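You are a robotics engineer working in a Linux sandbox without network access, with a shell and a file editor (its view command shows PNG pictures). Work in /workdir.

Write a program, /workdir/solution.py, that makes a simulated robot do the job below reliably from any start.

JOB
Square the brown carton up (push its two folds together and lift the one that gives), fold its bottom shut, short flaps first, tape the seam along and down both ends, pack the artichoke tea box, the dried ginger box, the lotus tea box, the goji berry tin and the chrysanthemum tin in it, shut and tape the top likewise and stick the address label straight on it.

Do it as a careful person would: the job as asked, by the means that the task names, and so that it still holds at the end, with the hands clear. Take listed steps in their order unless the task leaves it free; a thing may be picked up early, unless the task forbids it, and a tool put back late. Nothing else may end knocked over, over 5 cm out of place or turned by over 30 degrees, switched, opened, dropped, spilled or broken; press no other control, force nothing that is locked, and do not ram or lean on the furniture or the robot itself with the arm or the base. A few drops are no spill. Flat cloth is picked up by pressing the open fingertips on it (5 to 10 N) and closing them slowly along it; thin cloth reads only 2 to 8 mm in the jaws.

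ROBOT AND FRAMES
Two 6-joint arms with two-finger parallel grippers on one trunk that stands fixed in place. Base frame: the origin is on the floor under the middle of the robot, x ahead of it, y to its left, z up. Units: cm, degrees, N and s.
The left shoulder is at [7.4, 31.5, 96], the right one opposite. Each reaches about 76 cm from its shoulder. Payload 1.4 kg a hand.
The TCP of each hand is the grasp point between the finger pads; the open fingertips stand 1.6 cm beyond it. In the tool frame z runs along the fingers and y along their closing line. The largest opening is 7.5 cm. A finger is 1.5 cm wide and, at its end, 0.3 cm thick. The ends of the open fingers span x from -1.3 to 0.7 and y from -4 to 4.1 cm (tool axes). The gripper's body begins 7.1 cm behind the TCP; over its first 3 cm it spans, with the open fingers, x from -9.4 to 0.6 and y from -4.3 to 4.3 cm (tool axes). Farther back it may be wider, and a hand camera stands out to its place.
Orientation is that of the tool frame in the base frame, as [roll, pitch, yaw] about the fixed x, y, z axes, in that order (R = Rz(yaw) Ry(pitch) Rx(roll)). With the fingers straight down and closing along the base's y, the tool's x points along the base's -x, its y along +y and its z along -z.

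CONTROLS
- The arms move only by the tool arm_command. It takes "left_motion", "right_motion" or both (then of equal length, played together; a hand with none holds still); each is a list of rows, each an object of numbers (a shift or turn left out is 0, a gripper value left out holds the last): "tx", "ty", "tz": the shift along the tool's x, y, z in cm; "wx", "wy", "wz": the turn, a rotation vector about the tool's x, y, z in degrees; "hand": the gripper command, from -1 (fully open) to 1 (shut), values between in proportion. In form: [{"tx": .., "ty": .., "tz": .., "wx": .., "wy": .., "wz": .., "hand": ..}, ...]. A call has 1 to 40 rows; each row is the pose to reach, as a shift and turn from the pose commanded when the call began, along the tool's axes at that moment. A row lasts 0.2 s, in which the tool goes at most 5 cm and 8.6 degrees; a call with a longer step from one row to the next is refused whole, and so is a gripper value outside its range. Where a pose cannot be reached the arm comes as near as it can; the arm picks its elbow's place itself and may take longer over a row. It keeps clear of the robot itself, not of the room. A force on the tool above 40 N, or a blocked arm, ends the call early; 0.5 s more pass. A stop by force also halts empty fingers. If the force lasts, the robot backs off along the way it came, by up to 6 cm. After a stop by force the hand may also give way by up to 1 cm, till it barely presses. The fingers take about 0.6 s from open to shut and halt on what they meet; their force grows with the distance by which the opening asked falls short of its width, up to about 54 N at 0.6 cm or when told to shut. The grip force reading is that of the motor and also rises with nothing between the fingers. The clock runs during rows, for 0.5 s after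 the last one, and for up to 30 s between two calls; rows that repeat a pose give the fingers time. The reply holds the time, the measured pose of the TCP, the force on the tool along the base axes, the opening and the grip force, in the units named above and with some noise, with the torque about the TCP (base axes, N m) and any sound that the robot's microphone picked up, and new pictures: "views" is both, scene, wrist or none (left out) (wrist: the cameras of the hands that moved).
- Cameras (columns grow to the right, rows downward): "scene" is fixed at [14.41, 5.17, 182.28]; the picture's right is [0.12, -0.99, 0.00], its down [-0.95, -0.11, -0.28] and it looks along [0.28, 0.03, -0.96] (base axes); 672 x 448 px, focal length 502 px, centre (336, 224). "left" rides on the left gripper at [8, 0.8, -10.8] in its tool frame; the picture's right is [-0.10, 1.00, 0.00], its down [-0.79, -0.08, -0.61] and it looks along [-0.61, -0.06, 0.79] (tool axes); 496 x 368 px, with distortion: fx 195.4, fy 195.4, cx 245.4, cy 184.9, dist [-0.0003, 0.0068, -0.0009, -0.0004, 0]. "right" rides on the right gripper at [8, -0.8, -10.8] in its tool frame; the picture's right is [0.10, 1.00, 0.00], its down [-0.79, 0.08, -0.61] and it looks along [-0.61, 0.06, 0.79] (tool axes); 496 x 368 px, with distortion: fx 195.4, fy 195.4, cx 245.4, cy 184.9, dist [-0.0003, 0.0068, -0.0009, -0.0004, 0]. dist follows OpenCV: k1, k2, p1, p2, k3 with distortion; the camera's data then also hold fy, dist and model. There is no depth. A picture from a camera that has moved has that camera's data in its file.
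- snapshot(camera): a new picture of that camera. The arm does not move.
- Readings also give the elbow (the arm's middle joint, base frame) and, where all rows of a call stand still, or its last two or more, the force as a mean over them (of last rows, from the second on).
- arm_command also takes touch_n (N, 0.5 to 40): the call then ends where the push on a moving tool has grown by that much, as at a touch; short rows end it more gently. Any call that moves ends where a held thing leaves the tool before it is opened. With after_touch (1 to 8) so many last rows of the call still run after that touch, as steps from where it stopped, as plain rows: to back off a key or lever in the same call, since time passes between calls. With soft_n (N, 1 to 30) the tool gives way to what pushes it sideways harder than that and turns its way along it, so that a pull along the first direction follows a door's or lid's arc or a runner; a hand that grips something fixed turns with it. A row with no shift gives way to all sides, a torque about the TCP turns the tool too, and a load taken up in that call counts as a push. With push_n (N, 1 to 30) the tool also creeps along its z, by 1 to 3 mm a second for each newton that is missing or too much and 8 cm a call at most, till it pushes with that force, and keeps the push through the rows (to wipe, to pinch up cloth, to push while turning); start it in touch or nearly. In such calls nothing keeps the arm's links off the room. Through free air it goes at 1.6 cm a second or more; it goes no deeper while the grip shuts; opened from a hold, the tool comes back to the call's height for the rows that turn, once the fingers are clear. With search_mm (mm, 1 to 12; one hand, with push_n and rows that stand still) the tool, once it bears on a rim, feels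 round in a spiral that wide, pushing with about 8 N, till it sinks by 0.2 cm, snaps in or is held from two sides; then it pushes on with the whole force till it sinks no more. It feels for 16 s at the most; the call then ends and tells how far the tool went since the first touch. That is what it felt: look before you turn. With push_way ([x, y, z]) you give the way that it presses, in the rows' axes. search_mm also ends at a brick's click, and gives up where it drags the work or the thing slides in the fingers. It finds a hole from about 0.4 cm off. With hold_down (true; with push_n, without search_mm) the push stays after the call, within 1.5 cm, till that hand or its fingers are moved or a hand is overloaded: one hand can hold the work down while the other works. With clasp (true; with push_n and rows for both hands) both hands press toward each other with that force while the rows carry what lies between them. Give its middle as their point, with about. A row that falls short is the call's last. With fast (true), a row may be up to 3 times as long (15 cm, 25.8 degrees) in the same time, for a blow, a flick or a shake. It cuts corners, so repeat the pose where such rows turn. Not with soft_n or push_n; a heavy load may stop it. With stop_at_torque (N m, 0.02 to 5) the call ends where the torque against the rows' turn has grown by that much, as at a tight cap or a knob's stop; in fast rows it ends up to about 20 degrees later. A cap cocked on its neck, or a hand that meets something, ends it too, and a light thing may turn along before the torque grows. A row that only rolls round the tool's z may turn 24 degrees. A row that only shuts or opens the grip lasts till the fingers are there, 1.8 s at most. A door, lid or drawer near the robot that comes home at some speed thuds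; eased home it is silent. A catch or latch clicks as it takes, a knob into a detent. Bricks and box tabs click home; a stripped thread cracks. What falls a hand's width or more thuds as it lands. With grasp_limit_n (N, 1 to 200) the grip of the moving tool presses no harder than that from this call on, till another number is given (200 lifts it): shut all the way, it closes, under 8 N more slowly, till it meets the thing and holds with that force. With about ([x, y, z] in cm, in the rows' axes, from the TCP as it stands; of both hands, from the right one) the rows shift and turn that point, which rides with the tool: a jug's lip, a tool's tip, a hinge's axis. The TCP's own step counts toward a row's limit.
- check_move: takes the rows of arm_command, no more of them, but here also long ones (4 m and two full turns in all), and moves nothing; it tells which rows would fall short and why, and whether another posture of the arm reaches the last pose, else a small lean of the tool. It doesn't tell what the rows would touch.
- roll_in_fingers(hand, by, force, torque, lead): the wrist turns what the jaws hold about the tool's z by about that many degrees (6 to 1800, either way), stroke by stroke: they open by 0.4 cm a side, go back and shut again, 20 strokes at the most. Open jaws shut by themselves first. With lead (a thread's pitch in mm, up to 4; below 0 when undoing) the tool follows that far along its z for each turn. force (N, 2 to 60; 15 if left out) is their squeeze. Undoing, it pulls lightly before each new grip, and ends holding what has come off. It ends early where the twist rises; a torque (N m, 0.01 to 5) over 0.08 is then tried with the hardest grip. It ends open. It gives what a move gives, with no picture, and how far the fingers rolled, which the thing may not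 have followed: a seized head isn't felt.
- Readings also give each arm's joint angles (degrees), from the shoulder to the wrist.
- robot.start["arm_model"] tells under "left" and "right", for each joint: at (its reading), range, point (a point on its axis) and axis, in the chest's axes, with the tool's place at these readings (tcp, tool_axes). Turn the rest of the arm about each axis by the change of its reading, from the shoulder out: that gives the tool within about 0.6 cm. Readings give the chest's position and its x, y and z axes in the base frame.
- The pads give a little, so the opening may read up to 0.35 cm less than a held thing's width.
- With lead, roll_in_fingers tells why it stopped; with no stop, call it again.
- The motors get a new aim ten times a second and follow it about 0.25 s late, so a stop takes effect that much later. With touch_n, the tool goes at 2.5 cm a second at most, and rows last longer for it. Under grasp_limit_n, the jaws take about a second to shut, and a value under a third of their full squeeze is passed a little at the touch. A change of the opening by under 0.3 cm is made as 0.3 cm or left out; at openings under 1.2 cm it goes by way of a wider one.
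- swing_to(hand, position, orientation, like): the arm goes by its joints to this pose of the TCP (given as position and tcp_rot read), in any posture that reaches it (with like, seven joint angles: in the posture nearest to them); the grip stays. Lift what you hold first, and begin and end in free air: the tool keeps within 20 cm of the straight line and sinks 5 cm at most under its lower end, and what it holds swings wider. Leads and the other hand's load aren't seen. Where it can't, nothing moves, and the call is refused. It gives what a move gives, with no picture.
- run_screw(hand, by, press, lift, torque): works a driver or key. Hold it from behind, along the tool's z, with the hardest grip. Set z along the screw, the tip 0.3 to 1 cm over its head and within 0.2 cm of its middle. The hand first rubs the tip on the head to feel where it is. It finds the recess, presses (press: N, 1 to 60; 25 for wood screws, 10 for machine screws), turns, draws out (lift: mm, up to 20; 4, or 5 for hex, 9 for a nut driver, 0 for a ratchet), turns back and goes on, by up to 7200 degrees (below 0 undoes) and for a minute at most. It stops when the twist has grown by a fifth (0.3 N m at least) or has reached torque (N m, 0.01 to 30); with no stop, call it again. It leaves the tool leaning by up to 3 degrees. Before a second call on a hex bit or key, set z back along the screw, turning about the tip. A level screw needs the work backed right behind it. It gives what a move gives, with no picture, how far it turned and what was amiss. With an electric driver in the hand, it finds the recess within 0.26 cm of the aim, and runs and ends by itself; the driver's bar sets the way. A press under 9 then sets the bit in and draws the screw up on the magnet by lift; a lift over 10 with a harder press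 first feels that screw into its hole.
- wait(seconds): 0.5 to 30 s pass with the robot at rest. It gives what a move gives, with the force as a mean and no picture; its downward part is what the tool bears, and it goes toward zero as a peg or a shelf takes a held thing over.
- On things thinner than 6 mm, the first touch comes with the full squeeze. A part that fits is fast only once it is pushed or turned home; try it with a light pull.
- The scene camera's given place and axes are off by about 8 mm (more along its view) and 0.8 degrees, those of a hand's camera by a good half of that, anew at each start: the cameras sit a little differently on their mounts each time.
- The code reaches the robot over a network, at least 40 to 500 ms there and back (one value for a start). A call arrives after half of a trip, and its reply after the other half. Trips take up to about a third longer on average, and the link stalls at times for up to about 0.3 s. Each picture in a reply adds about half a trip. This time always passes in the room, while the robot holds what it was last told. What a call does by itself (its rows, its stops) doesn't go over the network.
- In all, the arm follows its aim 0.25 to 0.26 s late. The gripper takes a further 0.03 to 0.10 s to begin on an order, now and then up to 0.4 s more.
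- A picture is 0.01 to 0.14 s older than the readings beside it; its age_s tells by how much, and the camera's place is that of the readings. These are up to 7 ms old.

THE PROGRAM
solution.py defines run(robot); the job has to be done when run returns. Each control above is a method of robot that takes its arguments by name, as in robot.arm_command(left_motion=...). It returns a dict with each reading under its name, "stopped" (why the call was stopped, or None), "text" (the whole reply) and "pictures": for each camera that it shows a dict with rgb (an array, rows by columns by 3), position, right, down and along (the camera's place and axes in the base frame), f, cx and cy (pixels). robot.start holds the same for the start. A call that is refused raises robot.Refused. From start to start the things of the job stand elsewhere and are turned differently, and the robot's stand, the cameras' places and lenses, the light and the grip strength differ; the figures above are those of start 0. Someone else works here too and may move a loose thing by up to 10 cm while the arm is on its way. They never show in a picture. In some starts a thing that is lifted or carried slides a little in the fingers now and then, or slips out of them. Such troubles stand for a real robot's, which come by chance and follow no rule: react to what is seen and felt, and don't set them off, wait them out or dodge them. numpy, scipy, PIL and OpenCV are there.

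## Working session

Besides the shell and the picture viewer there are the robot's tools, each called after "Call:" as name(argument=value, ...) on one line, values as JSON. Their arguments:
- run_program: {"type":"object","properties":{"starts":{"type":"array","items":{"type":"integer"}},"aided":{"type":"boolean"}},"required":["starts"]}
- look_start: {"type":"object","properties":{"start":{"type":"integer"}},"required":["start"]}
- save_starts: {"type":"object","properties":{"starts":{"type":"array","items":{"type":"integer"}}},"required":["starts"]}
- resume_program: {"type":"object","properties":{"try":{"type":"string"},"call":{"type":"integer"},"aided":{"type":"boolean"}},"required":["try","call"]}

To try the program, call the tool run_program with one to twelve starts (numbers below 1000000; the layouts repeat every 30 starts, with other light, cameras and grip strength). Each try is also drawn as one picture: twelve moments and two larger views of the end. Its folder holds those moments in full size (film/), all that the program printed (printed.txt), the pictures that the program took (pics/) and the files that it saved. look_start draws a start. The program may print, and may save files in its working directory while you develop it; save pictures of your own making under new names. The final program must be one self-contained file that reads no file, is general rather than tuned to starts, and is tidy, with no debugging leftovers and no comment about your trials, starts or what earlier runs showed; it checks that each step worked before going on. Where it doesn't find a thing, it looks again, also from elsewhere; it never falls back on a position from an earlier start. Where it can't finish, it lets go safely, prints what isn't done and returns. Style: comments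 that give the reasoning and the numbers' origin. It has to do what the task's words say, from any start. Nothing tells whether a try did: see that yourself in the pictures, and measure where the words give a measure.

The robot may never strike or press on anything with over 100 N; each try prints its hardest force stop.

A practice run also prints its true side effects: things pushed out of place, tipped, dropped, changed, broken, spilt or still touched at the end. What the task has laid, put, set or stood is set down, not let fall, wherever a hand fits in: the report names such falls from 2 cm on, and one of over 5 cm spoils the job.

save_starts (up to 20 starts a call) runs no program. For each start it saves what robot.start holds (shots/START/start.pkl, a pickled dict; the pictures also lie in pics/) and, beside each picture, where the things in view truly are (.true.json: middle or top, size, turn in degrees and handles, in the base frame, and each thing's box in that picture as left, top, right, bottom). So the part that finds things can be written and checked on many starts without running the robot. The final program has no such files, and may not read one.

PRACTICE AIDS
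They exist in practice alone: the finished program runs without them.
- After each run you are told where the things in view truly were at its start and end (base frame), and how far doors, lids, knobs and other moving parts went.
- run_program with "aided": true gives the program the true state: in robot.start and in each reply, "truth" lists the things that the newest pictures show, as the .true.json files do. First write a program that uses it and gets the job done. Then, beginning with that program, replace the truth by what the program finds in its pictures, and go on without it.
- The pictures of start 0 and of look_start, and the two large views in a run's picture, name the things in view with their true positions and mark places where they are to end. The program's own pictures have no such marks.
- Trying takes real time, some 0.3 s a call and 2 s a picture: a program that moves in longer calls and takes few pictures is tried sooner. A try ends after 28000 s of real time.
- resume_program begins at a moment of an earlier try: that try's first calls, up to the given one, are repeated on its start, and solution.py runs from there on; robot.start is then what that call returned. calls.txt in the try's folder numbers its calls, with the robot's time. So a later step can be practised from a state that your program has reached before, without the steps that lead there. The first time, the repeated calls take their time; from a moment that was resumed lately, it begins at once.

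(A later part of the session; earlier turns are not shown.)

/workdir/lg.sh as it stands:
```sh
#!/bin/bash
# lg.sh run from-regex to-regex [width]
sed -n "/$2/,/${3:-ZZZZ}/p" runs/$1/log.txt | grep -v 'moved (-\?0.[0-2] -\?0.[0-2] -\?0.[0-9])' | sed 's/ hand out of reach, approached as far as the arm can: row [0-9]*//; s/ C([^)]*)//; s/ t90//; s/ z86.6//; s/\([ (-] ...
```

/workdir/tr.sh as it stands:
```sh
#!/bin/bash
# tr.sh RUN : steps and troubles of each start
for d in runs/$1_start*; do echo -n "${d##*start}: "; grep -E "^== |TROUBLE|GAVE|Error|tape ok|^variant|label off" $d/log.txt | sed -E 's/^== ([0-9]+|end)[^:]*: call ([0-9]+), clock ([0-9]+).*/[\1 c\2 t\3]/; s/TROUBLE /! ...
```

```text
truly, parts that move: brown carton left bottom flap turns from 90 (shut) to 0 (open) degrees: 0 at the start, 0 to 128.9 on the way, 89.7 at the end; brown carton left wall turns from 90 (shut) to 0 (open) degrees: 2 at the start, 2 to 108 on the way, 92.4 at the end; brown carton right bottom flap turns from 90 (shut) to 0 (open) degrees: -0 at the start, -1.1 to 129.2 on the way, 89.7 at the end; brown carton front bottom flap turns from 90 (shut) to 0 (open) degrees: 0 at the start, 0 to 90.3 on the way, 90 at the end; brown carton back bottom flap turns from 90 (shut) to 0 (open) degrees: 0 at the start, -22 to 90.3 on the way, 90 at the end; brown carton left top flap turns from 90 (shut) to 0 (open) degrees: 0 at the start, -3.9 to 128.4 on the way, 90 at the end; brown carton back wall turns from 90 (shut) to 0 (open) degrees: 178 at the start, 45 to 178 on the way, 87.6 at the end; brown carton back top flap turns from 90 (shut) to 0 (open) degrees: 0 at the start, -1.3 to 90.3 on the way, 90.2 at the end

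start 768: the program ran to its end; ended at 954 s after 503 calls; force stops 0; side effects: none; picture: runs/073_start768/film.png
truly, at the start (base frame, cm): brown carton middle [48.4, -0.9, 74.2], turned -85.0 degrees; artichoke tea box middle [70.0, 31.5, 76.8], turned -90.0 degrees; brown carton inside top [44.0, -1.3, 81.8], turned -85.0 degrees; dried ginger box middle [62.6, 31.5, 76.8], turned -90.0 degrees; lotus tea box middle [55.2, 31.5, 76.8], turned -90.0 degrees; goji berry tin middle [67.8, 20.7, 76.8], turned -90.0 degrees; chrysanthemum tin middle [57.8, 20.7, 76.8], turned -90.0 degrees; address label middle [56.6, -35.2, 81.5], turned -116.0 degrees; brown carton front bottom flap middle [39.6, -1.7, 74.2], turned to 0.0 degrees (shut 90.0, open 0.0); brown carton left bottom flap middle [39.7, 1.8, 74.8], turned to 0.0 degrees (shut 90.0, open 0.0); brown carton back bottom flap middle [40.9, -16.6, 75.1], turned to 0.0 degrees (shut 90.0, open 0.0); brown carton left wall middle [48.1, 2.6, 74.8], turned to 2.0 degrees (shut 90.0, open 0.0); brown carton back wall middle [49.8, -15.9, 75.1], turned to 178.0 degrees (shut 90.0, open 0.0); brown carton left top flap middle [56.6, 3.3, 74.8], turned to 0.0 degrees (shut 90.0, open 0.0); brown carton front top flap middle [57.3, -0.2, 74.2], turned to 0.0 degrees (shut 90.0, open 0.0); brown carton back top flap middle [58.6, -15.1, 75.1], turned to 0.0 degrees (shut 90.0, open 0.0)
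truly, at the end (base frame, cm): brown carton middle [52.1, -2.8, 79.2], turned -128.0 degrees; address label middle [48.5, 0.2, 84.5], turned -38.0 degrees; red tape gun middle [44.4, 29.6, 76.9], turned -89.0 degrees; brown carton right wall middle [39.1, -6.9, 79.2], turned to 89.1 degrees (shut 90.0, open 0.0); brown carton right top flap middle [41.4, -3.9, 83.9], turned to 90.0 degrees (shut 90.0, open 0.0); brown carton back wall middle [39.9, 6.5, 79.2], turned to 90.9 degrees (shut 90.0, open 0.0); brown carton back top flap middle [42.9, 4.2, 84.3], turned to 90.2 degrees (shut 90.0, open 0.0); label feeder middle [58.9, -36.3, 77.7], turned -116.0 degrees; brown carton left top flap middle [50.6, 7.6, 83.9], turned to 90.0 degrees (shut 90.0, open 0.0); brown carton left wall middle [52.9, 10.7, 79.2], turned to 89.1 degrees (shut 90.0, open 0.0)
truly, parts that move: brown carton front bottom flap turns from 90 (shut) to 0 (open) degrees: 0 at the start, -0.1 to 90.3 on the way, 90 at the end; brown carton left bottom flap turns from 90 (shut) to 0 (open) degrees: 0 at the start, 0 to 125 on the way, 89.7 at the end; brown carton back bottom flap turns from 90 (shut) to 0 (open) degrees: 0 at the start, -21.4 to 90.3 on the way, 90 at the end; brown carton left wall turns from 90 (shut) to 0 (open) degrees: 2 at the start, 2 to 104.2 on the way, 89.1 at the end; brown carton back wall turns from 90 (shut) to 0 (open) degrees: 178 at the start, 45 to 178 on the way, 90.9 at the end; brown carton left top flap turns from 90 (shut) to 0 (open) degrees: 0 at the start, -2.4 to 131.1 on the way, 90 at the end; brown carton front top flap turns from 90 (shut) to 0 (open) degrees: 0 at the start, -14.9 to 90.3 on the way, 90.3 at the end; brown carton back top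 flap turns from 90 (shut) to 0 (open) degrees: 0 at the start, -0.7 to 90.3 on the way, 90.2 at the end

start 752: the program ran to its end; ended at 900 s after 491 calls; force stops 0; side effects: none; picture: runs/073_start752/film.png
truly, at the start (base frame, cm): brown carton middle [41.8, 1.0, 74.2], turned -90.0 degrees; artichoke tea box middle [49.6, 37.0, 76.8], turned -5.0 degrees; brown carton inside top [37.3, 1.0, 81.8], turned -90.0 degrees; dried ginger box middle [49.0, 29.6, 76.8], turned -5.0 degrees; lotus tea box middle [48.4, 22.2, 76.8], turned -5.0 degrees; goji berry tin middle [60.2, 33.9, 76.8], turned -5.0 degrees; chrysanthemum tin middle [59.4, 23.9, 76.8], turned -5.0 degrees; address label middle [52.7, -31.5, 81.5], turned -90.0 degrees; brown carton right bottom flap middle [33.3, -17.5, 74.4], turned to -0.0 degrees (shut 90.0, open 0.0); label feeder middle [55.3, -31.5, 77.7], turned -90.0 degrees; brown carton right wall middle [41.8, -17.5, 74.4], turned to 2.0 degrees (shut 90.0, open 0.0); brown carton back bottom flap middle [32.9, -14.0, 75.1], turned to 0.0 degrees (shut 90.0, open 0.0); red tape gun middle [34.3, 29.0, 76.9], turned -90.0 degrees; brown carton back wall middle [41.8, -14.0, 75.1], turned to 178.0 degrees (shut 90.0, open 0.0); brown carton back top flap middle [50.7, -14.0, 75.1], turned to 0.0 degrees (shut 90.0, open 0.0); water cooler cool paddle middle [59.4, 59.5, 80.1], turned to -0.0 degrees (shut 0.0, open 22.0)
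truly, at the end (base frame, cm): brown carton middle [45.9, -2.5, 79.2], turned -121.0 degrees; address label middle [42.3, 1.0, 84.5], turned -32.0 degrees; red tape gun middle [35.8, 29.7, 76.9], turned -89.0 degrees; brown carton left top flap middle [43.2, 8.1, 83.9], turned to 90.0 degrees (shut 90.0, open 0.0); brown carton back top flap middle [36.4, 4.0, 84.3], turned to 90.2 degrees (shut 90.0, open 0.0); brown carton left wall middle [45.3, 11.3, 79.2], turned to 92.4 degrees (shut 90.0, open 0.0); brown carton back wall middle [33.1, 6.0, 79.2], turned to 87.6 degrees (shut 90.0, open 0.0); herb order board middle [54.0, 29.4, 74.4], turned -5.0 degrees; brown carton right wall middle [33.7, -7.8, 79.2], turned to 92.4 degrees (shut 90.0, open 0.0); brown carton right top flap middle [35.8, -4.7, 83.9], turned to 90.0 degrees (shut 90.0, open 0.0); label feeder middle [55.3, -31.5, 77.7], turned -90.0 degrees; brown carton front top flap middle [42.6, -0.6, 84.3], turned to 90.3 degrees (shut 90.0, open 0.0); water cooler cool paddle middle [59.4, 59.5, 80.1], turned to -0.0 degrees (shut 0.0, open 22.0)
truly, parts that move: brown carton right bottom flap turns from 90 (shut) to 0 (open) degrees: -0 at the start, -1 to 132.8 on the way, 89.7 at the end; brown carton right wall turns from 90 (shut) to 0 (open) degrees: 2 at the start, 2 to 135 on the way, 92.4 at the end; brown carton back bottom flap turns from 90 (shut) to 0 (open) degrees: 0 at the start, -21.6 to 90.3 on the way, 90 at the end; brown carton back wall turns from 90 (shut) to 0 (open) degrees: 178 at the start, 45 to 178 on the way, 87.6 at the end; brown carton back top flap turns from 90 (shut) to 0 (open) degrees: 0 at the start, -1.1 to 90.3 on the way, 90.2 at the end; water cooler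 cool paddle turns from 0 (shut) to 22 (open) degrees: -0 at the start, -0 to -0 on the way, -0 at the end; brown carton left bottom flap turns from 90 (shut) to 0 (open) degrees: 0 at the start, 0 to 133.6 on the way, 89.7 at the end; brown carton left wall turns from 90 (shut) to 0 (open) degrees: 2 at the start, 2 to 115.6 on the way, 92.4 at the end
```

```bash
cd /workdir; grep -E "TROUBLE|GAVE|leant" runs/073_*/log.txt | cut -c1-260; ./tr.sh 073 | sed -E 's/\[([0-9]+) c[0-9]+ t[0-9]+\]/\1/g' | cut -c1-300
```

```text
runs/073_start727/log.txt:   >> 290  the left forearm leant on something, up to 5 N
runs/073_start727/log.txt:TROUBLE the tape does not cover the seam and both ends
runs/073_start757/log.txt:TROUBLE the dried ginger box is not between the fingers
runs/073_start757/log.txt:TROUBLE the near flap does not go down
runs/073_start757/log.txt:TROUBLE the near flap has come up again
runs/073_start757/log.txt:TROUBLE the roller has left its way
runs/073_start757/log.txt:TROUBLE the roller has left its way
runs/073_start757/log.txt:TROUBLE the roller has left its way
runs/073_start757/log.txt:TROUBLE the roller has left its way
runs/073_start757/log.txt:TROUBLE the roller has left its way
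runs/073_start757/log.txt:GAVE UP the roller has left its way clock 1120
runs/073_start767/log.txt:TROUBLE the carton has moved
628: 2 3 4 5 6 7 8 9 10 11 12 13 14 15 label off 0.7 crooked 2.0 True [end c513 t924] 
727: 2 3 4 5 6 7 8 9 10 11 12 13 !tape does not cover seam and both ends 14 15 label off 0.2 crooked 0.0 True [end c584 t930] 
751: 2 3 4 5 6 7 8 9 10 11 12 13 14 15 label off 1.0 crooked 2.6 True [end c495 t810] 
752: 2 3 4 5 6 7 8 9 10 11 12 13 14 15 label off 0.9 crooked 0.4 True [end c491 t900] 
754: 2 3 4 5 6 7 8 9 10 11 12 13 14 15 label off 0.7 crooked 0.7 True [end c485 t772] 
756: 2 3 4 5 6 7 8 9 10 11 12 13 14 15 label off 0.1 crooked 0.5 True [end c449 t734] 
757: 2 3 4 5 6 7 8 9 !dried ginger box is not between fingers 10 11 12 !near flap does not go down !near flap has come up again 13 !roller has left its way !roller has left its way !roller has left its way !roller has left its way !roller has left its way GAVE UP roller has left its way clock 1120 
763: 2 3 4 5 6 7 8 9 10 11 12 13 14 15 label off 0.1 crooked 0.8 True [end c490 t749] 
767: 2 3 4 5 6 7 8 9 10 11 12 13 !carton has moved 14 15 label off 0.2 crooked 0.0 True [end c519 t826] 
768: 2 3 4 5 6 7 8 9 10 11 12 13 14 15 label off 0.2 crooked 0.3 True [end c503 t954] 
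769: 2 3 4 5 6 7 8 9 10 11 12 13 14 15 label off 0.4 crooked 0.3 True [end c509 t1002] 
771: 2 3 4 5 6 7 8 9 10 11 12 13 14 15 label off 0.4 crooked 1.0 True [end c480 t829] 
```

```bash
cd /workdir; tail -n 70 runs/073_start757/log.txt | cut -c1-240; echo; cat runs/073_start757/printed.txt | tail -20 | cut -c1-300
```

```text
534 ran top |l(-0.0 0.2 0.0) w2.18 |r(-0.1 -0.1 -0.1) D(0.7 -0.4 1.5) t90  (0.2 8.7 0.8)
   >> 536  left hand out of reach, approached as far as the arm can: row 6 (row 6: joint 4 at its end (1 is at the shoulder); short by 0.4 cm and 2.0 degrees)
536 ran left |l(0.0 0.0 0.0) w2.18 |r(0.2 0.0 -0.1) D(0.7 -0.4 1.5) t90  (0.5 9.8 1.1)
   >> 537  heard: snap
TROUBLE the roller has left its way
547  see tape g q0.96/162  (24.2 16.2 76.9 -88.5) D(1.0 -0.3 0.0 0.5)
552  see carton q0.65/157  (40.1 1.6 -15.4) sh89 f[90,90,90,90] D(0.5 -0.3 0.4) t90 
556  see carton q0.74/236 0/4 (39.9 1.6 -15.1) sh89 f[90,90,90,90] D(0.6 -0.2 0.1) t90 
  tail right 998999998787788
560  see carton q0.72/158 0/4 (39.9 1.9 -14.4) sh89 f[90,90,90,90] D(0.7 -0.5 -0.6) t90 
  tail left 000000002887777
tape 6666667766756566777767 000000 999999
grasp gun [0 0 0] ease 4.2, 4.9
566  see tape g q0.95/145  (24.2 16.4 76.9 -88.3) D(0.9 -0.5 0.0 0.3)
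567 round |l(0.1 0.2 0.1) w4.95 D(0.7 -0.5 -0.4) t90  tape gun
569  see tape g q0.86/122 1/3 (24.1 16.4 76.9 -88.5) D(1.1 -0.6 0.0 0.5)
576  see carton q0.81/167  (39.9 2.0 -15.2) sh89 f[90,90,90,90] D(0.7 -0.6 0.2) t90 
576  see tape g q0.69/97  slid(0.3 0.1 0.3 -0.0 0.3 0.2)
   >> 578  heard: rip, rip, rip
578 ran right |l(-0.3 -0.0 -0.3) w2.18 |r(0.3 -0.2 -0.1) D(0.7 -0.6 0.1) t90  (-0.2 -9.6 1.2)
   >> 580  heard: rip, rip, rip, rip, rip
580 ran top |l(0.1 0.2 0.0) w2.18 |r(0.1 0.0 -0.1) D(0.7 -0.6 0.1) t90  (0.3 8.6 0.7)
   >> 582  left hand out of reach, approached as far as the arm can: row 6 (row 6: joint 4 at its end (1 is at the shoulder); short by 0.7 cm and 4.0 degrees)
582 ran left |l(0.0 0.0 0.0) w2.18 |r(0.1 -0.0 -0.1) D(0.7 -0.6 0.1) t90  (0.3 9.8 1.1)
   >> 583  heard: snap
TROUBLE the roller has left its way
593  see tape g q0.96/168  (24.2 16.0 76.9 -88.1) D(0.8 -0.2 0.0 0.1)
598  see carton q0.62/155  (40.0 1.6 -15.6) sh89 f[90,90,90,90] D(0.6 -0.4 0.6) t90 
602  see carton q0.65/191 0/4 (40.5 1.4 -19.5) sh89 f[90,90,90,90] D(0.1 -0.3 4.5) t90 
  tail right 888788899999998
606  see carton q0.75/140 0/4 (39.9 1.9 -15.2) sh89 f[90,90,90,90] D(0.8 -0.7 0.2) t90 
  tail left ?00000003887877
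tape 6666666665556566776653 ?00000 888888
grasp gun [0 0 0] ease 4.1, 4.8
612  see tape g q0.95/145  (24.1 16.3 76.9 -87.9) D(0.8 -0.4 0.0 -0.1)
613 round |l(0.2 0.0 0.2) w5.02 D(0.8 -0.6 0.4) t90  tape gun
615  see tape g q0.87/123  (24.0 16.2 76.9 -88.2) D(1.0 -0.4 0.0 0.2)
622  see carton q0.76/165  (40.0 1.7 -16.0) sh89 f[90,90,90,90] D(0.7 -0.5 1.0) t90 
622  see tape g q0.69/97  slid(0.2 0.1 0.3 -0.1 0.2 0.3)
   >> 624  heard: rip, rip
624 ran right |l(-0.1 -0.2 -0.2) w2.18 |r(0.2 -0.1 -0.1) D(0.7 -0.4 1.1) t90  (0.1 -9.9 1.2)
   >> 626  heard: rip, rip, rip, rip, rip
626 ran top |l(0.2 0.2 0.1) w2.18 |r(-0.0 0.0 -0.1) D(0.7 -0.4 1.1) t90  (0.4 8.8 0.9)
   >> 628  left hand out of reach, approached as far as the arm can: row 6 (row 6: joint 4 at its end (1 is at the shoulder); short by 0.5 cm and 2.0 degrees)
628 ran left |l(0.0 0.0 0.0) w2.18 |r(0.2 -0.0 -0.1) D(0.7 -0.4 1.1) t90  (0.5 9.9 1.1)
   >> 629  heard: snap
TROUBLE the roller has left its way
639  see tape g q0.95/166  (24.1 16.1 76.9 -88.8) D(0.8 -0.3 0.0 -0.2)
644  see carton q0.65/158  (40.0 1.8 -15.3) sh89 f[90,90,90,90] D(0.7 -0.5 0.3) t90 
648  see carton q0.70/208 0/4 (40.0 1.9 -15.0) sh89 f[90,90,90,90] D(0.7 -0.6 0.0) t90 
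  tail right 988888888888888
652  see carton q0.80/141 0/4 (39.9 1.9 -14.8) sh89 f[90,90,90,90] D(0.8 -0.6 -0.2) t90 
  tail left 000000007777777
tape 5555555556655555555555 000000 888889
grasp gun [0 0 0] ease 4.2, 4.9
658  see tape g q0.97/141  (24.1 16.2 76.9 -88.7) D(0.8 -0.4 0.0 -0.3)
659 round |l(-0.0 -0.0 0.2) w4.95 D(0.8 -0.6 -0.1) t90  tape gun
661  see tape g q0.90/123  (24.0 16.2 76.9 -88.8) D(1.0 -0.4 0.0 -0.2)
668  see carton q0.75/167  (39.8 1.6 -15.3) sh89 f[90,90,90,90] D(0.8 -0.3 0.3) t90 
668  see tape g q0.51/80  slid(0.5 -0.0 0.4 -0.2 -1.3 -0.2)
   >> 670  heard: rip, rip, rip
670 ran right |l(-0.2 -0.0 -1.0) w2.18 |r(0.3 -0.2 -0.2) D(0.7 -0.3 0.8) t90  (-0.3 -9.4 0.5)
   >> 672  heard: rip, rip, rip, rip
672 ran top |l(0.1 0.3 0.4) w2.18 |r(-0.0 0.0 -0.1) D(0.7 -0.3 0.8) t90  (0.4 8.7 0.4)
   >> 674  left hand out of reach, approached as far as the arm can: row 14 (row 14: joint 4 at its end (1 is at the shoulder); short by 0.7 cm and 1.0 degrees)
674 ran left |l(0.0 0.0 0.0) w2.18 |r(0.2 0.0 -0.1) D(0.7 -0.3 0.8) t90  (0.9 13.8 -2.1)
   >> 675  heard: snap
TROUBLE the roller has left its way
GAVE UP the roller has left its way clock 1120
685  see tape g q0.94/151  (23.9 14.3 76.9 -85.9) D(0.8 -0.3 0.0 -0.1)
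```

```bash
cd /workdir; grep -n "" runs/073_start757/log.txt | sed -n '1,400p' | awk -F: '$1>0' | grep -n "== " | head -30; ./lg.sh 073_start757 "== 12" "TROUBLE the roller" 220 | head -90
```

```text
1:1:== 0 finding the things: call 1, clock 1, cpu 0.0
11:11:== 1 squaring the carton: call 10, clock 11, cpu 4.9
27:27:== 2 standing it bottom up: call 43, clock 61, cpu 10.2
36:36:== 3 folding the bottom shut: call 58, clock 84, cpu 13.5
66:66:== 4 taping the bottom: call 150, clock 203, cpu 27.4
89:89:== 5 laying it on its side: call 197, clock 302, cpu 41.4
95:95:== 6 standing it upright: call 209, clock 324, cpu 44.6
104:104:== 7 packing: call 224, clock 348, cpu 48.1
115:115:== 8 packing: call 246, clock 380, cpu 52.8
126:126:== 9 packing: call 268, clock 411, cpu 57.2
146:146:== 10 packing: call 313, clock 469, cpu 68.5
157:157:== 11 packing: call 335, clock 500, cpu 73.0
168:168:== 12 folding the top shut: call 357, clock 532, cpu 76.7
207:207:== 13 taping the top: call 461, clock 687, cpu 104.4
== 12 folding the top shut: call 357, clock 532, cpu 76.7
361  see carton q0.74/271  (34.5 4.6 -30.5) sh93 f[-1,-2,-12,-2] D(.7 .5 -.5) ftf=-8
363 pinched |l(-.1 .0 .2) w0.26 D(.7 .4 -.5) ftf=-8
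365 rolled right |l(-.4 0 0) w0.26 D(.8 .5 -1.7) rtf=39 ftf=-8
372  see carton q0.76/239  (37.1 2.4 -27.5) sh93 f[-1,-4,-11,17] D(.8 .4 -.5) rtf=16 ftf=-8
374 pinched |l(.0 .0 .2) w0.26 D(.9 .4 -.5) rtf=16 ftf=-8
376 rolled left |l(-.1 -.1 .4) w0.26 D(1.0 .3 -.7) rtf=16 ltf=39 ftf=-8
383  see carton q0.77/354  (37.3 2.3 -27.5) sh93 f[-1,16,-8,17] D(.7 .4 -.5) rtf=16 ltf=16 ftf=-8
385 short45 |l(-.2 .1 -.1) |r(-.2 -.2 -.1) D(.7 .4 -.5) rtf=44 ltf=45 ftf=-8 (4.0 4.1)
386 short85 |l(-.1 .1 0) |r(-.2 -.1 .1) D(.7 .4 -.5) rtf=85 ltf=87 ftf=-8 (4.0 4.2)
387 short126 |l(-.2 .1 .0) |r(-.2 -.2 0) D(.7 .4 -.5) rtf=129 ltf=125 ftf=-8 (4.0 4.1)
392  see carton q0.79/330 0/3 (37.3 2.2 -27.5) sh93 f[-1,63,-7,66] D(.7 .5 -.5) rtf=66 ltf=64 ftf=-8
395 pinched |l(.2 -.6 2.0) |r(.0 .0 .1) w0.26 D(.7 .6 -.5) rtf=73 ltf=84 ftf=-8
396 rolled near |l(1.7 -.5 2.3) |r(.5 .9 2.3) w0.49 D(1.2 .4 1.5) t83 rtf=75 btf=21 ltf=88 ftf=-8
398 rolled near |l(.2 0 -.1) |r(1.1 1.2 4.0) w0.89 D(1.3 .6 4.5) t79 rtf=79 btf=28 ltf=88 ftf=-8
400 unrolled |l(.2 0 -.1) |r(-.4 .3 .4) w3.20 D(1.6 .4 11.5) rtf=83 btf=39 ftf=-8
401 near90 |l(.2 .0 -.1) |r(-.8 1.2 2.4) w3.23 D(2.1 1.2 9.5) rtf=84 btf=43 ftf=-8 6.5
402 near90 |l(.2 0 -.1) |r(-.9 1.1 2.2) w3.23 D(2.1 1.2 9.5) rtf=84 btf=43 ftf=-8 10.4
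403 near90 |l(.2 .0 -.1) |r(-.9 1.1 2.0) w3.23 D(2.1 1.2 9.5) rtf=84 btf=43 ftf=-8 11.0
TROUBLE the near flap does not go down
   >> 406 stopped in row 4 (right hand): the held thing left the tool; the commanded pose is now the measured one
413  see carton q0.54/187 0/6 (39.6 2.1 -16.0) sh92 f[47,63,-11,63] D(.8 -.6 1.0) rtf=76 btf=20 ltf=88 ftf=-8
417  see carton q0.68/304  (39.7 1.9 -15.9) sh91 f[42,78,-8,73] D(.6 -.3 .9) rtf=76 btf=20 ltf=88 ftf=-8
418 near90 |l(-.4 .1 .1) |r(0 -.2 -.1) w3.20 D(.6 -.3 .9) rtf=87 btf=20 ltf=88 ftf=-8 6.5
424  see carton q0.67/290 2/4 (39.8 2.3 -18.3) sh91 f[31,90,-9,90] D(.4 -.8 2.3) rtf=82 btf=34 ltf=88 ftf=-8
TROUBLE the near flap has come up again
431  see carton q0.59/191 0/6 (39.4 2.1 -16.3) sh90 f[21,64,-8,68] D(.7 -.5 .3) rtf=68 btf=13 ltf=88 ftf=-8
435  see carton q0.82/302 0/3 (39.4 1.9 -16.2) sh90 f[13,77,-7,67] D(.7 -.3 .2) rtf=68 btf=13 ltf=88 ftf=-8
438 pinched |l(-.2 -.2 .2) |r(.0 .1 .3) w0.26 D(.8 -.5 -.8) rtf=93 btf=15 ltf=101 ftf=-8
439 rolled near |l(-.1 -.2 .2) |r(-.1 0 .2) w0.26 D(.9 -.5 -.8) rtf=93 btf=40 ltf=101 ftf=-8
441 rolled near |l(-.1 0 -.3) |r(.3 0 .1) w0.26 D(1.0 -.2 -.8) rtf=86 btf=59 ftf=-9
443 unrolled |l(-.1 -.1 -.3) |r(0 0 .1) w3.23 D(1.2 -.2 .2) rtf=87 btf=64 ftf=-8
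444 near90 |l(-.1 -.1 -.3) |r(-.4 .1 .2) w3.20 D(1.2 -.2 .2) ftf=-8 6.5
450  see carton q0.77/350 0/4 (39.9 2.0 -15.3) sh89 f[90,90,-8,90] D(.8 -.4 -.7) ftf=-8
452 pinched |l(.2 -.2 .3) |r(0 0 .4) w0.26 D(.8 -.6 .3) ftf=-8
453 rolled far |l(.2 -.2 .3) |r(-.3 .2 0) w0.26 D(.8 -.6 .3) ftf=60
455 unrolled |l(.2 -.2 .3) |r(.0 -.1 -.1) w3.23 D(.8 -.6 .3) ftf=68
456 far90 |l(.2 -.2 .3) |r(.5 0 .3) w3.20 D(.8 -.6 .3)  6.5
460  see carton q0.84/274 1/4 (40.1 1.9 -15.7) sh89 f[90,90,90,90] D(.5 -.5 .7) 
== 13 taping the top: call 461, clock 687, cpu 104.4
grasp gun [0 0 0] ease 4.0, 4.7
464  see tape g q0.96/139  (23.7 15.8 76.9 -89.1) D(.9 -.3 .0 .1)
465 round |l(.1 0 .3) w4.98 |r(.4 .2 .5) w3.20 D(.6 -.6 .5)  tape gun
467  see tape g q0.90/121  (23.5 15.8 76.9 -89.3) D(1.0 -.3 .0 .3)
474  see carton q0.88/221  (40.1 2.0 -15.5) sh89 f[90,90,90,90] D(.5 -.5 .5) 
474  see tape g q0.67/64  slid(.3 .1 .1 0 -.1 .2)
   >> 476  heard: rip, rip, snap
480  see carton q0.78/204 0/4 (40.2 1.7 -17.3) sh89 f[90,90,90,90] D(.4 -.3 2.3) 
484  see carton q0.86/163  (40.0 1.9 -16.5) sh89 f[90,90,90,90] D(.6 -.4 1.5) 
484  see tape g q0.62/90  slid(.4 .1 .2 -.1 .5 .3)
   >> 486  heard: rip, rip, rip
486 ran right |l(0 -.2 .1) |r(.2 -.2 .0) D(.6 -.4 1.3)  (.3 -10.1 1.5)
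   >> 488  heard: rip, rip, rip, rip
488 ran top |l(0 .3 -.2) |r(-.1 0 .1) D(.6 -.4 1.3)  (.0 8.8 .9)
   >> 490  left (row 16: joint 4 at its end (1 is at the shoulder); short by 1.2 cm and 2.0 degrees)
490 ran left |l(.0 .0 .0) |r(.2 .0 .0) D(.6 -.4 1.3)  (.5 13.5 -1.9)
   >> 491  heard: snap
TROUBLE the roller has left its way
```

```bash
cd /workdir; wc -l src/*.py; grep -n "left its way" src/*.py; grep -n "    def " src/g_job.py
```

```text
     5 src/a_doc.py
   114 src/a_geom.py
   115 src/b_arm.py
   246 src/c_move.py
   172 src/d_things.py
   473 src/e_fit.py
   188 src/e_see.py
    75 src/e_truth.py
   208 src/f_poses.py
   993 src/g_job.py
    57 src/z_dev.py
    13 src/z_run.py
  2659 total
src/g_job.py:800:                raise Trouble('the roller has left its way')
19:    def __init__(self, robot):
30:    def carton(self):
33:    def steps(self):
47:    def attempt(self, step):
64:    def survey(self):
84:    def take_stock(self):
94:    def see(self, **doubts):
100:    def approach(self, opening=None, scan=(), **goals):
109:    def reach_for(self, name, side, opening, choose_way):
131:    def shift_of(self, name, side, grip):
139:    def seek(self, name):
151:    def viewpoint(self, side, point, normal):
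169:    def hold(self, name, side, grip, balls):
177:    def release(self, name, place):
183:    def still_holds(self, name):
189:    def check_held(self, name):
193:    def put_back(self, name):
205:    def draw_back(self, side):
214:    def let_go(self, keep=()):
232:    def give_up(self):
239:    def ease(self, hands, shapes=(), hold=(), without=()):
251:    def best_place(self, ease, guess, spread=(3, 3, 5), pull=0.03):
262:    def ease_at(self, places, hands, shape, hold=(), without=()):
270:    def ease_to_square(self, floors):
273:    def ease_to_push(self, floors, pitch):
279:    def ease_to_overbend(self, floors):
287:    def square(self):
297:    def drag_into_place(self):
320:    def drag_way(self, start, goal):
329:    def push_folds(self, force):
335:        def both(left, right, shear, push, down=0):
338:        def beside(left, right, *ups):
342:        def tips_at():
345:        def back_off():
379:    def overbend(self, floor, left, right):
386:        def leaning(shear, onward, inward):
404:    def ease_to_work(self, places, upright):
429:    def stand_bottom_up(self):
432:    def stand_upright(self):
435:    def stand_up(self, upright):
465:    def way_up(self, start, end, reach):
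468:        def ease(places):
482:    def ease_to_lay(self, start, ends):
492:    def lay_down(self):
516:    def flap(self, wall):
519:    def fold_shut(self):
526:    def pinch(self, side, wall):
533:    def roll(self, side, wall, angle, force=0):
542:    def lag(self, side):
546:    def over_short(self, wall):
549:    def let_short_go(self, wall, rim, angle):
553:    def crease(self, wall):
564:    def true_up(self):
582:    def trued(self, wall):
587:    def fold_short_flaps(self):
615:    def fold_long_flaps(self):
655:    def turn_down(self, wall, force):
664:    def press_home(self, wall, force):
681:    def way_to_gun(self):
690:    def take_gun(self):
701:    def with_gun(self, y, z, lean, onward=0, down=0, x=0):
706:    def gun_aloft(self, y, lean, up=4):
709:    def roller(self):
712:    def bring_gun(self, opening=None, **goals):
722:    def tape(self):
739:    def check_flaps(self):
746:    def too_low(self):
750:    def press_seam(self):
756:    def tack(self):
778:    def run_gun(self, stations, raised=0):
783:    def brace(self, before, stretch):
788:    def lay_strip(self):
804:    def check_tape(self):
822:    def pack_next(self):
832:    def way_to(self, name, pitch):
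849:    def ease_to_reach(self, name, ways, opening):
854:    def way_to_hook(self, name):
862:    def draw_nearer(self, name):
873:    def in_carton(self, name):
877:    def grasp(self, name, pitch):
885:    def slide_nearer(self, name, grip):
900:    def put_in(self, name, slot):
930:    def way_to_label(self):
937:    def take_label(self):
955:    def stick_label(self):
974:    def smooth_label(self):
```

```bash
cd /workdir; sed -n 676,822p src/g_job.py
```

```text
            raise Trouble('the %s flap does not go down' % wall)
        return force

    # ------------------------------------------------------------ taping

    def way_to_gun(self):
        """If it lies close to something, the hand comes a little askew, which the gun follows as the fingers shut."""
        skews = np.array(list(itertools.product((0, -1, 1), repeat=3)))
        ways = [[Pose(GUN_GRIP.p + (0, 0.7 * aside, up), turn(14 * yaw * Z) @ turn(10 * lean * X) @ GUN_GRIP.R) for up in (9, 4.5, 0)]
                for aside, yaw, lean in skews]
        eases = self.ease_to_reach('tape gun', ways, 5)
        note('grasp gun', skews[np.argmax(np.minimum(eases, 0.8) - 0.05 * abs(skews) @ (1, 1, 3))], 'ease %.1f, %.1f' % (eases[0], eases.max()))  #D
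        return ways[int(np.argmax(np.minimum(eases, 0.8) - 0.05 * abs(skews) @ (1, 1, 3)))]

    def take_gun(self):
        arms = self.arms
        self.reach_for('tape gun', 'left', 5, self.way_to_gun)
        if abs(arms.grip('left', 0, grasp_limit_n=200) - GRIPPED['tape gun']) > 0.5:
            arms.grip('left', 5)
            raise Trouble('the tape gun is not between the fingers')
        self.hold('tape gun', 'left', GUN_GRIP, GUN_BALLS)
        arms.load['left'] = GUN_WEIGHT * Z, GUN_GRIP.inv() @ GUN_BALANCE
        self.eyes.doubt('left arm', (0, 0.7, 0.7, 0.7, 0.3, 0.3))  # the load bends the arm beyond what the motors feel
        arms.move(left=arms.goal['left'] + 9 * Z, speed=10)

    def with_gun(self, y, z, lean, onward=0, down=0, x=0):
        """The left hand's pose for a place of the roller, however the gun sits in the fingers."""
        gun, x = self.world.places['tape gun'], x + SIDESTEPS[self.bad_strips % len(SIDESTEPS)]
        return self.carton.rim @ (gun_over(x, y, z, lean) @ gun.inv()).pushing((0, onward, -down), gun.p)

    def gun_aloft(self, y, lean, up=4):
        return self.carton.rim @ aloft(self.carton.rim.inv() @ self.with_gun(y, TOP + up, lean))

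    def roller(self):
        return self.carton.rim.inv() @ self.eyes.place('tape gun').p

    def bring_gun(self, opening=None, **goals):
        was = self.world.places['tape gun']
        self.approach(opening, **goals)
        self.check_held('tape gun')
        found = self.eyes.look_at_held('tape gun', was)
        show_look(self, 'tape gun')  #D
        far, round_ = (self.world.places['tape gun'] @ GUN_GRIP).gap(Pose())
        if not found or far > 3 or round_ > 15:
            raise Trouble('the tape gun has slid in the fingers')

    def tape(self):
        """A short piece holds the flaps, so that the right hand can get out of the way of the whole strip."""
        if not self.flaps_held and not self.taped:
            self.fold_shut()
        if self.flaps_held or not self.check_tape():
            if not self.flaps_held:
                self.press_seam()
            self.take_gun()
            if self.flaps_held:
                self.tack()
            self.lay_strip()
            self.put_back('tape gun')
            if not self.check_tape():
                self.bad_strips += 1
                raise Trouble('the tape does not cover the seam and both ends')
        self.bad_strips = 0

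    def check_flaps(self):
        """The long flaps come up together, and the pictures may show it of only one."""
        self.taped = min(self.flap('near'), self.flap('far')) > 72
        self.carton.set_flaps(90, *OUT)
        if not self.taped:
            raise Trouble('the tape does not hold the flaps')

    def too_low(self):
        """By how much the roller is lower than the joints tell; for when it bears on the top."""
        return np.clip(self.roller()[2] - TOP, -1, 2)

    def press_seam(self):
        """Under too little tape the flaps gape, and stay as they are put. Tape takes only if both lie flat."""
        self.arms.travel(SHUT, left=self.carton.rim @ holding_long(6), right=REST['right'])
        dab = ((2.8, 0), (0, 0), (0, 11), (0, 11), (0, 0), (2.8, 0))
        self.arms.move(left=[self.carton.rim @ holding_long(up, force, x) for x in (-1.3, 1.3) for up, force in dab], speed=6)

    def tack(self):
        """The 7 cm that hold the flaps give two or three rips."""
        arms = self.arms
        if 'right' in arms.adrift:
            raise Trouble('the right hand has let the flaps go')
        self.bring_gun(left=self.gun_aloft(2, 15))
        for step in SIDESTEPS:
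            gun, rips = functools.partial(self.with_gun, x=0.5 + step), arms.rips  # the push bends the arm toward the robot
            arms.try_move(left=[gun(2, TOP + 3, 15), gun(2, TOP + 0.2, 15), gun(2, TOP + 0.5, 15, 0, 5)], speed=(8, 4, 4), rest=2)
            top = TOP + self.too_low()
            arms.try_move(left=[gun(9, top, 18, 1, 5), gun(9.4, top + 1, 18), gun(9.4, top + 13, 20), self.gun_aloft(6, 25)],
                          speed=(4, 4, 8, 14))  # the tape tears on the blade once 12 cm hang free
            self.check_held('tape gun')
            if arms.rips > rips + 1 or 'right' in arms.adrift:
                break
            note('TACK AGAIN')  #D
            arms.move(left=self.gun_aloft(2, 15))
        arms.move(right=[self.carton.rim @ pressing('far') + up * Z for up in (0, 5)], speed=5)
        self.flaps_held = False
        self.see(scan=['near', 'far'])
        self.check_flaps()

    def run_gun(self, stations, raised=0):
        poses = [self.with_gun(y, z + raised, lean, onward, down, x) for x, y, z, lean, onward, down, _ in stations]
        last = [self.gun_aloft(6, 25)] * (stations is TAPE_LEFT)
        return self.arms.try_move(left=poses + last, speed=[station[-1] for station in stations] + [16] * len(last), one_call=not last)

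    def brace(self, before, stretch):
        way = [bracing(before), bracing(before, 1.5)] if before else []
        way += [bracing(stretch, 1.2), bracing(stretch, -0.3), bracing(stretch, 0, 10)]
        self.arms.move(right=[self.carton.rim @ pose for pose in way], speed=7)

    def lay_strip(self):
        """The first two stretches are one call each and end with the roller on the top, which then bears the gun (see aloft)."""
        arms, before, raised = self.arms, None, 0
        self.bring_gun(dict(right=0), left=self.gun_aloft(-3, 12), right=self.carton.rim @ bracing('right', 3))
        for stretch, stations in dict(right=TAPE_RIGHT, top=TAPE_TOP, left=TAPE_LEFT).items():
            self.brace(before, stretch)
            done, before = self.run_gun(stations, raised), stretch
            show(self, 'ran ' + stretch, f1(self.roller()))  #D
            self.check_held('tape gun')
            _, y, z = self.roller()
            if not done or z < TOP - 1.8 or y < stations[-1][1] - 1.2 and stretch != 'left':  # it may catch on a corner
                arms.try_move(left=[arms.pose('left') + 12 * Z, self.gun_aloft(0, 20, 6)], speed=10)  # tears the tape off
                raise Trouble('the roller has left its way')
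            raised = self.too_low()
        arms.move(right=[self.carton.rim @ bracing('left', up) for up in (0, 3)], speed=8)

    def check_tape(self):
        """In turn each hand looks at its end wall; the scene camera sees the top past one or the other."""
        top, tails = np.array([(x, y, CARD / 2) for x in (-0.8, 0.8) for y in range(-10, 11, 2)]), []
        seam = np.full(len(top), np.nan)
        for side in ('right', 'left'):
            wall, rim = OUT[side] * (LONG / 2 + CARD), self.carton.rim
            self.approach(SHUT, ['near', 'far'], **{**REST, side: self.viewpoint(side, rim @ (wall - 2 * Z), rim.R @ OUT[side])})
            self.check_flaps()
            rim = self.carton.rim
            aside, tail = rim.R @ (4.8 * X), wall + [(x, 0, -z) for x in (-0.6, 0.6) for z in (1, 2, 3)]
            seam = np.fmax(seam, self.eyes.tint(rim @ top, aside, Z))
            tails.append(self.eyes.tint(rim @ tail, aside, rim.R @ OUT[side]))
            note('  tail', side, digits(self.eyes.tint(rim @ (wall + [(0, 0, -z) for z in np.arange(0.5, 8, 0.5)]), aside, rim.R @ OUT[side])))  #D
        note('tape', *map(digits, (seam, *tails[::-1])))  #D
        return all((tint < 0.1).mean() < 0.15 for tint in (seam, *tails))  # tape gives 0.3, and half of that where it glares

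    # ------------------------------------------------------------ packing

    def pack_next(self):
```

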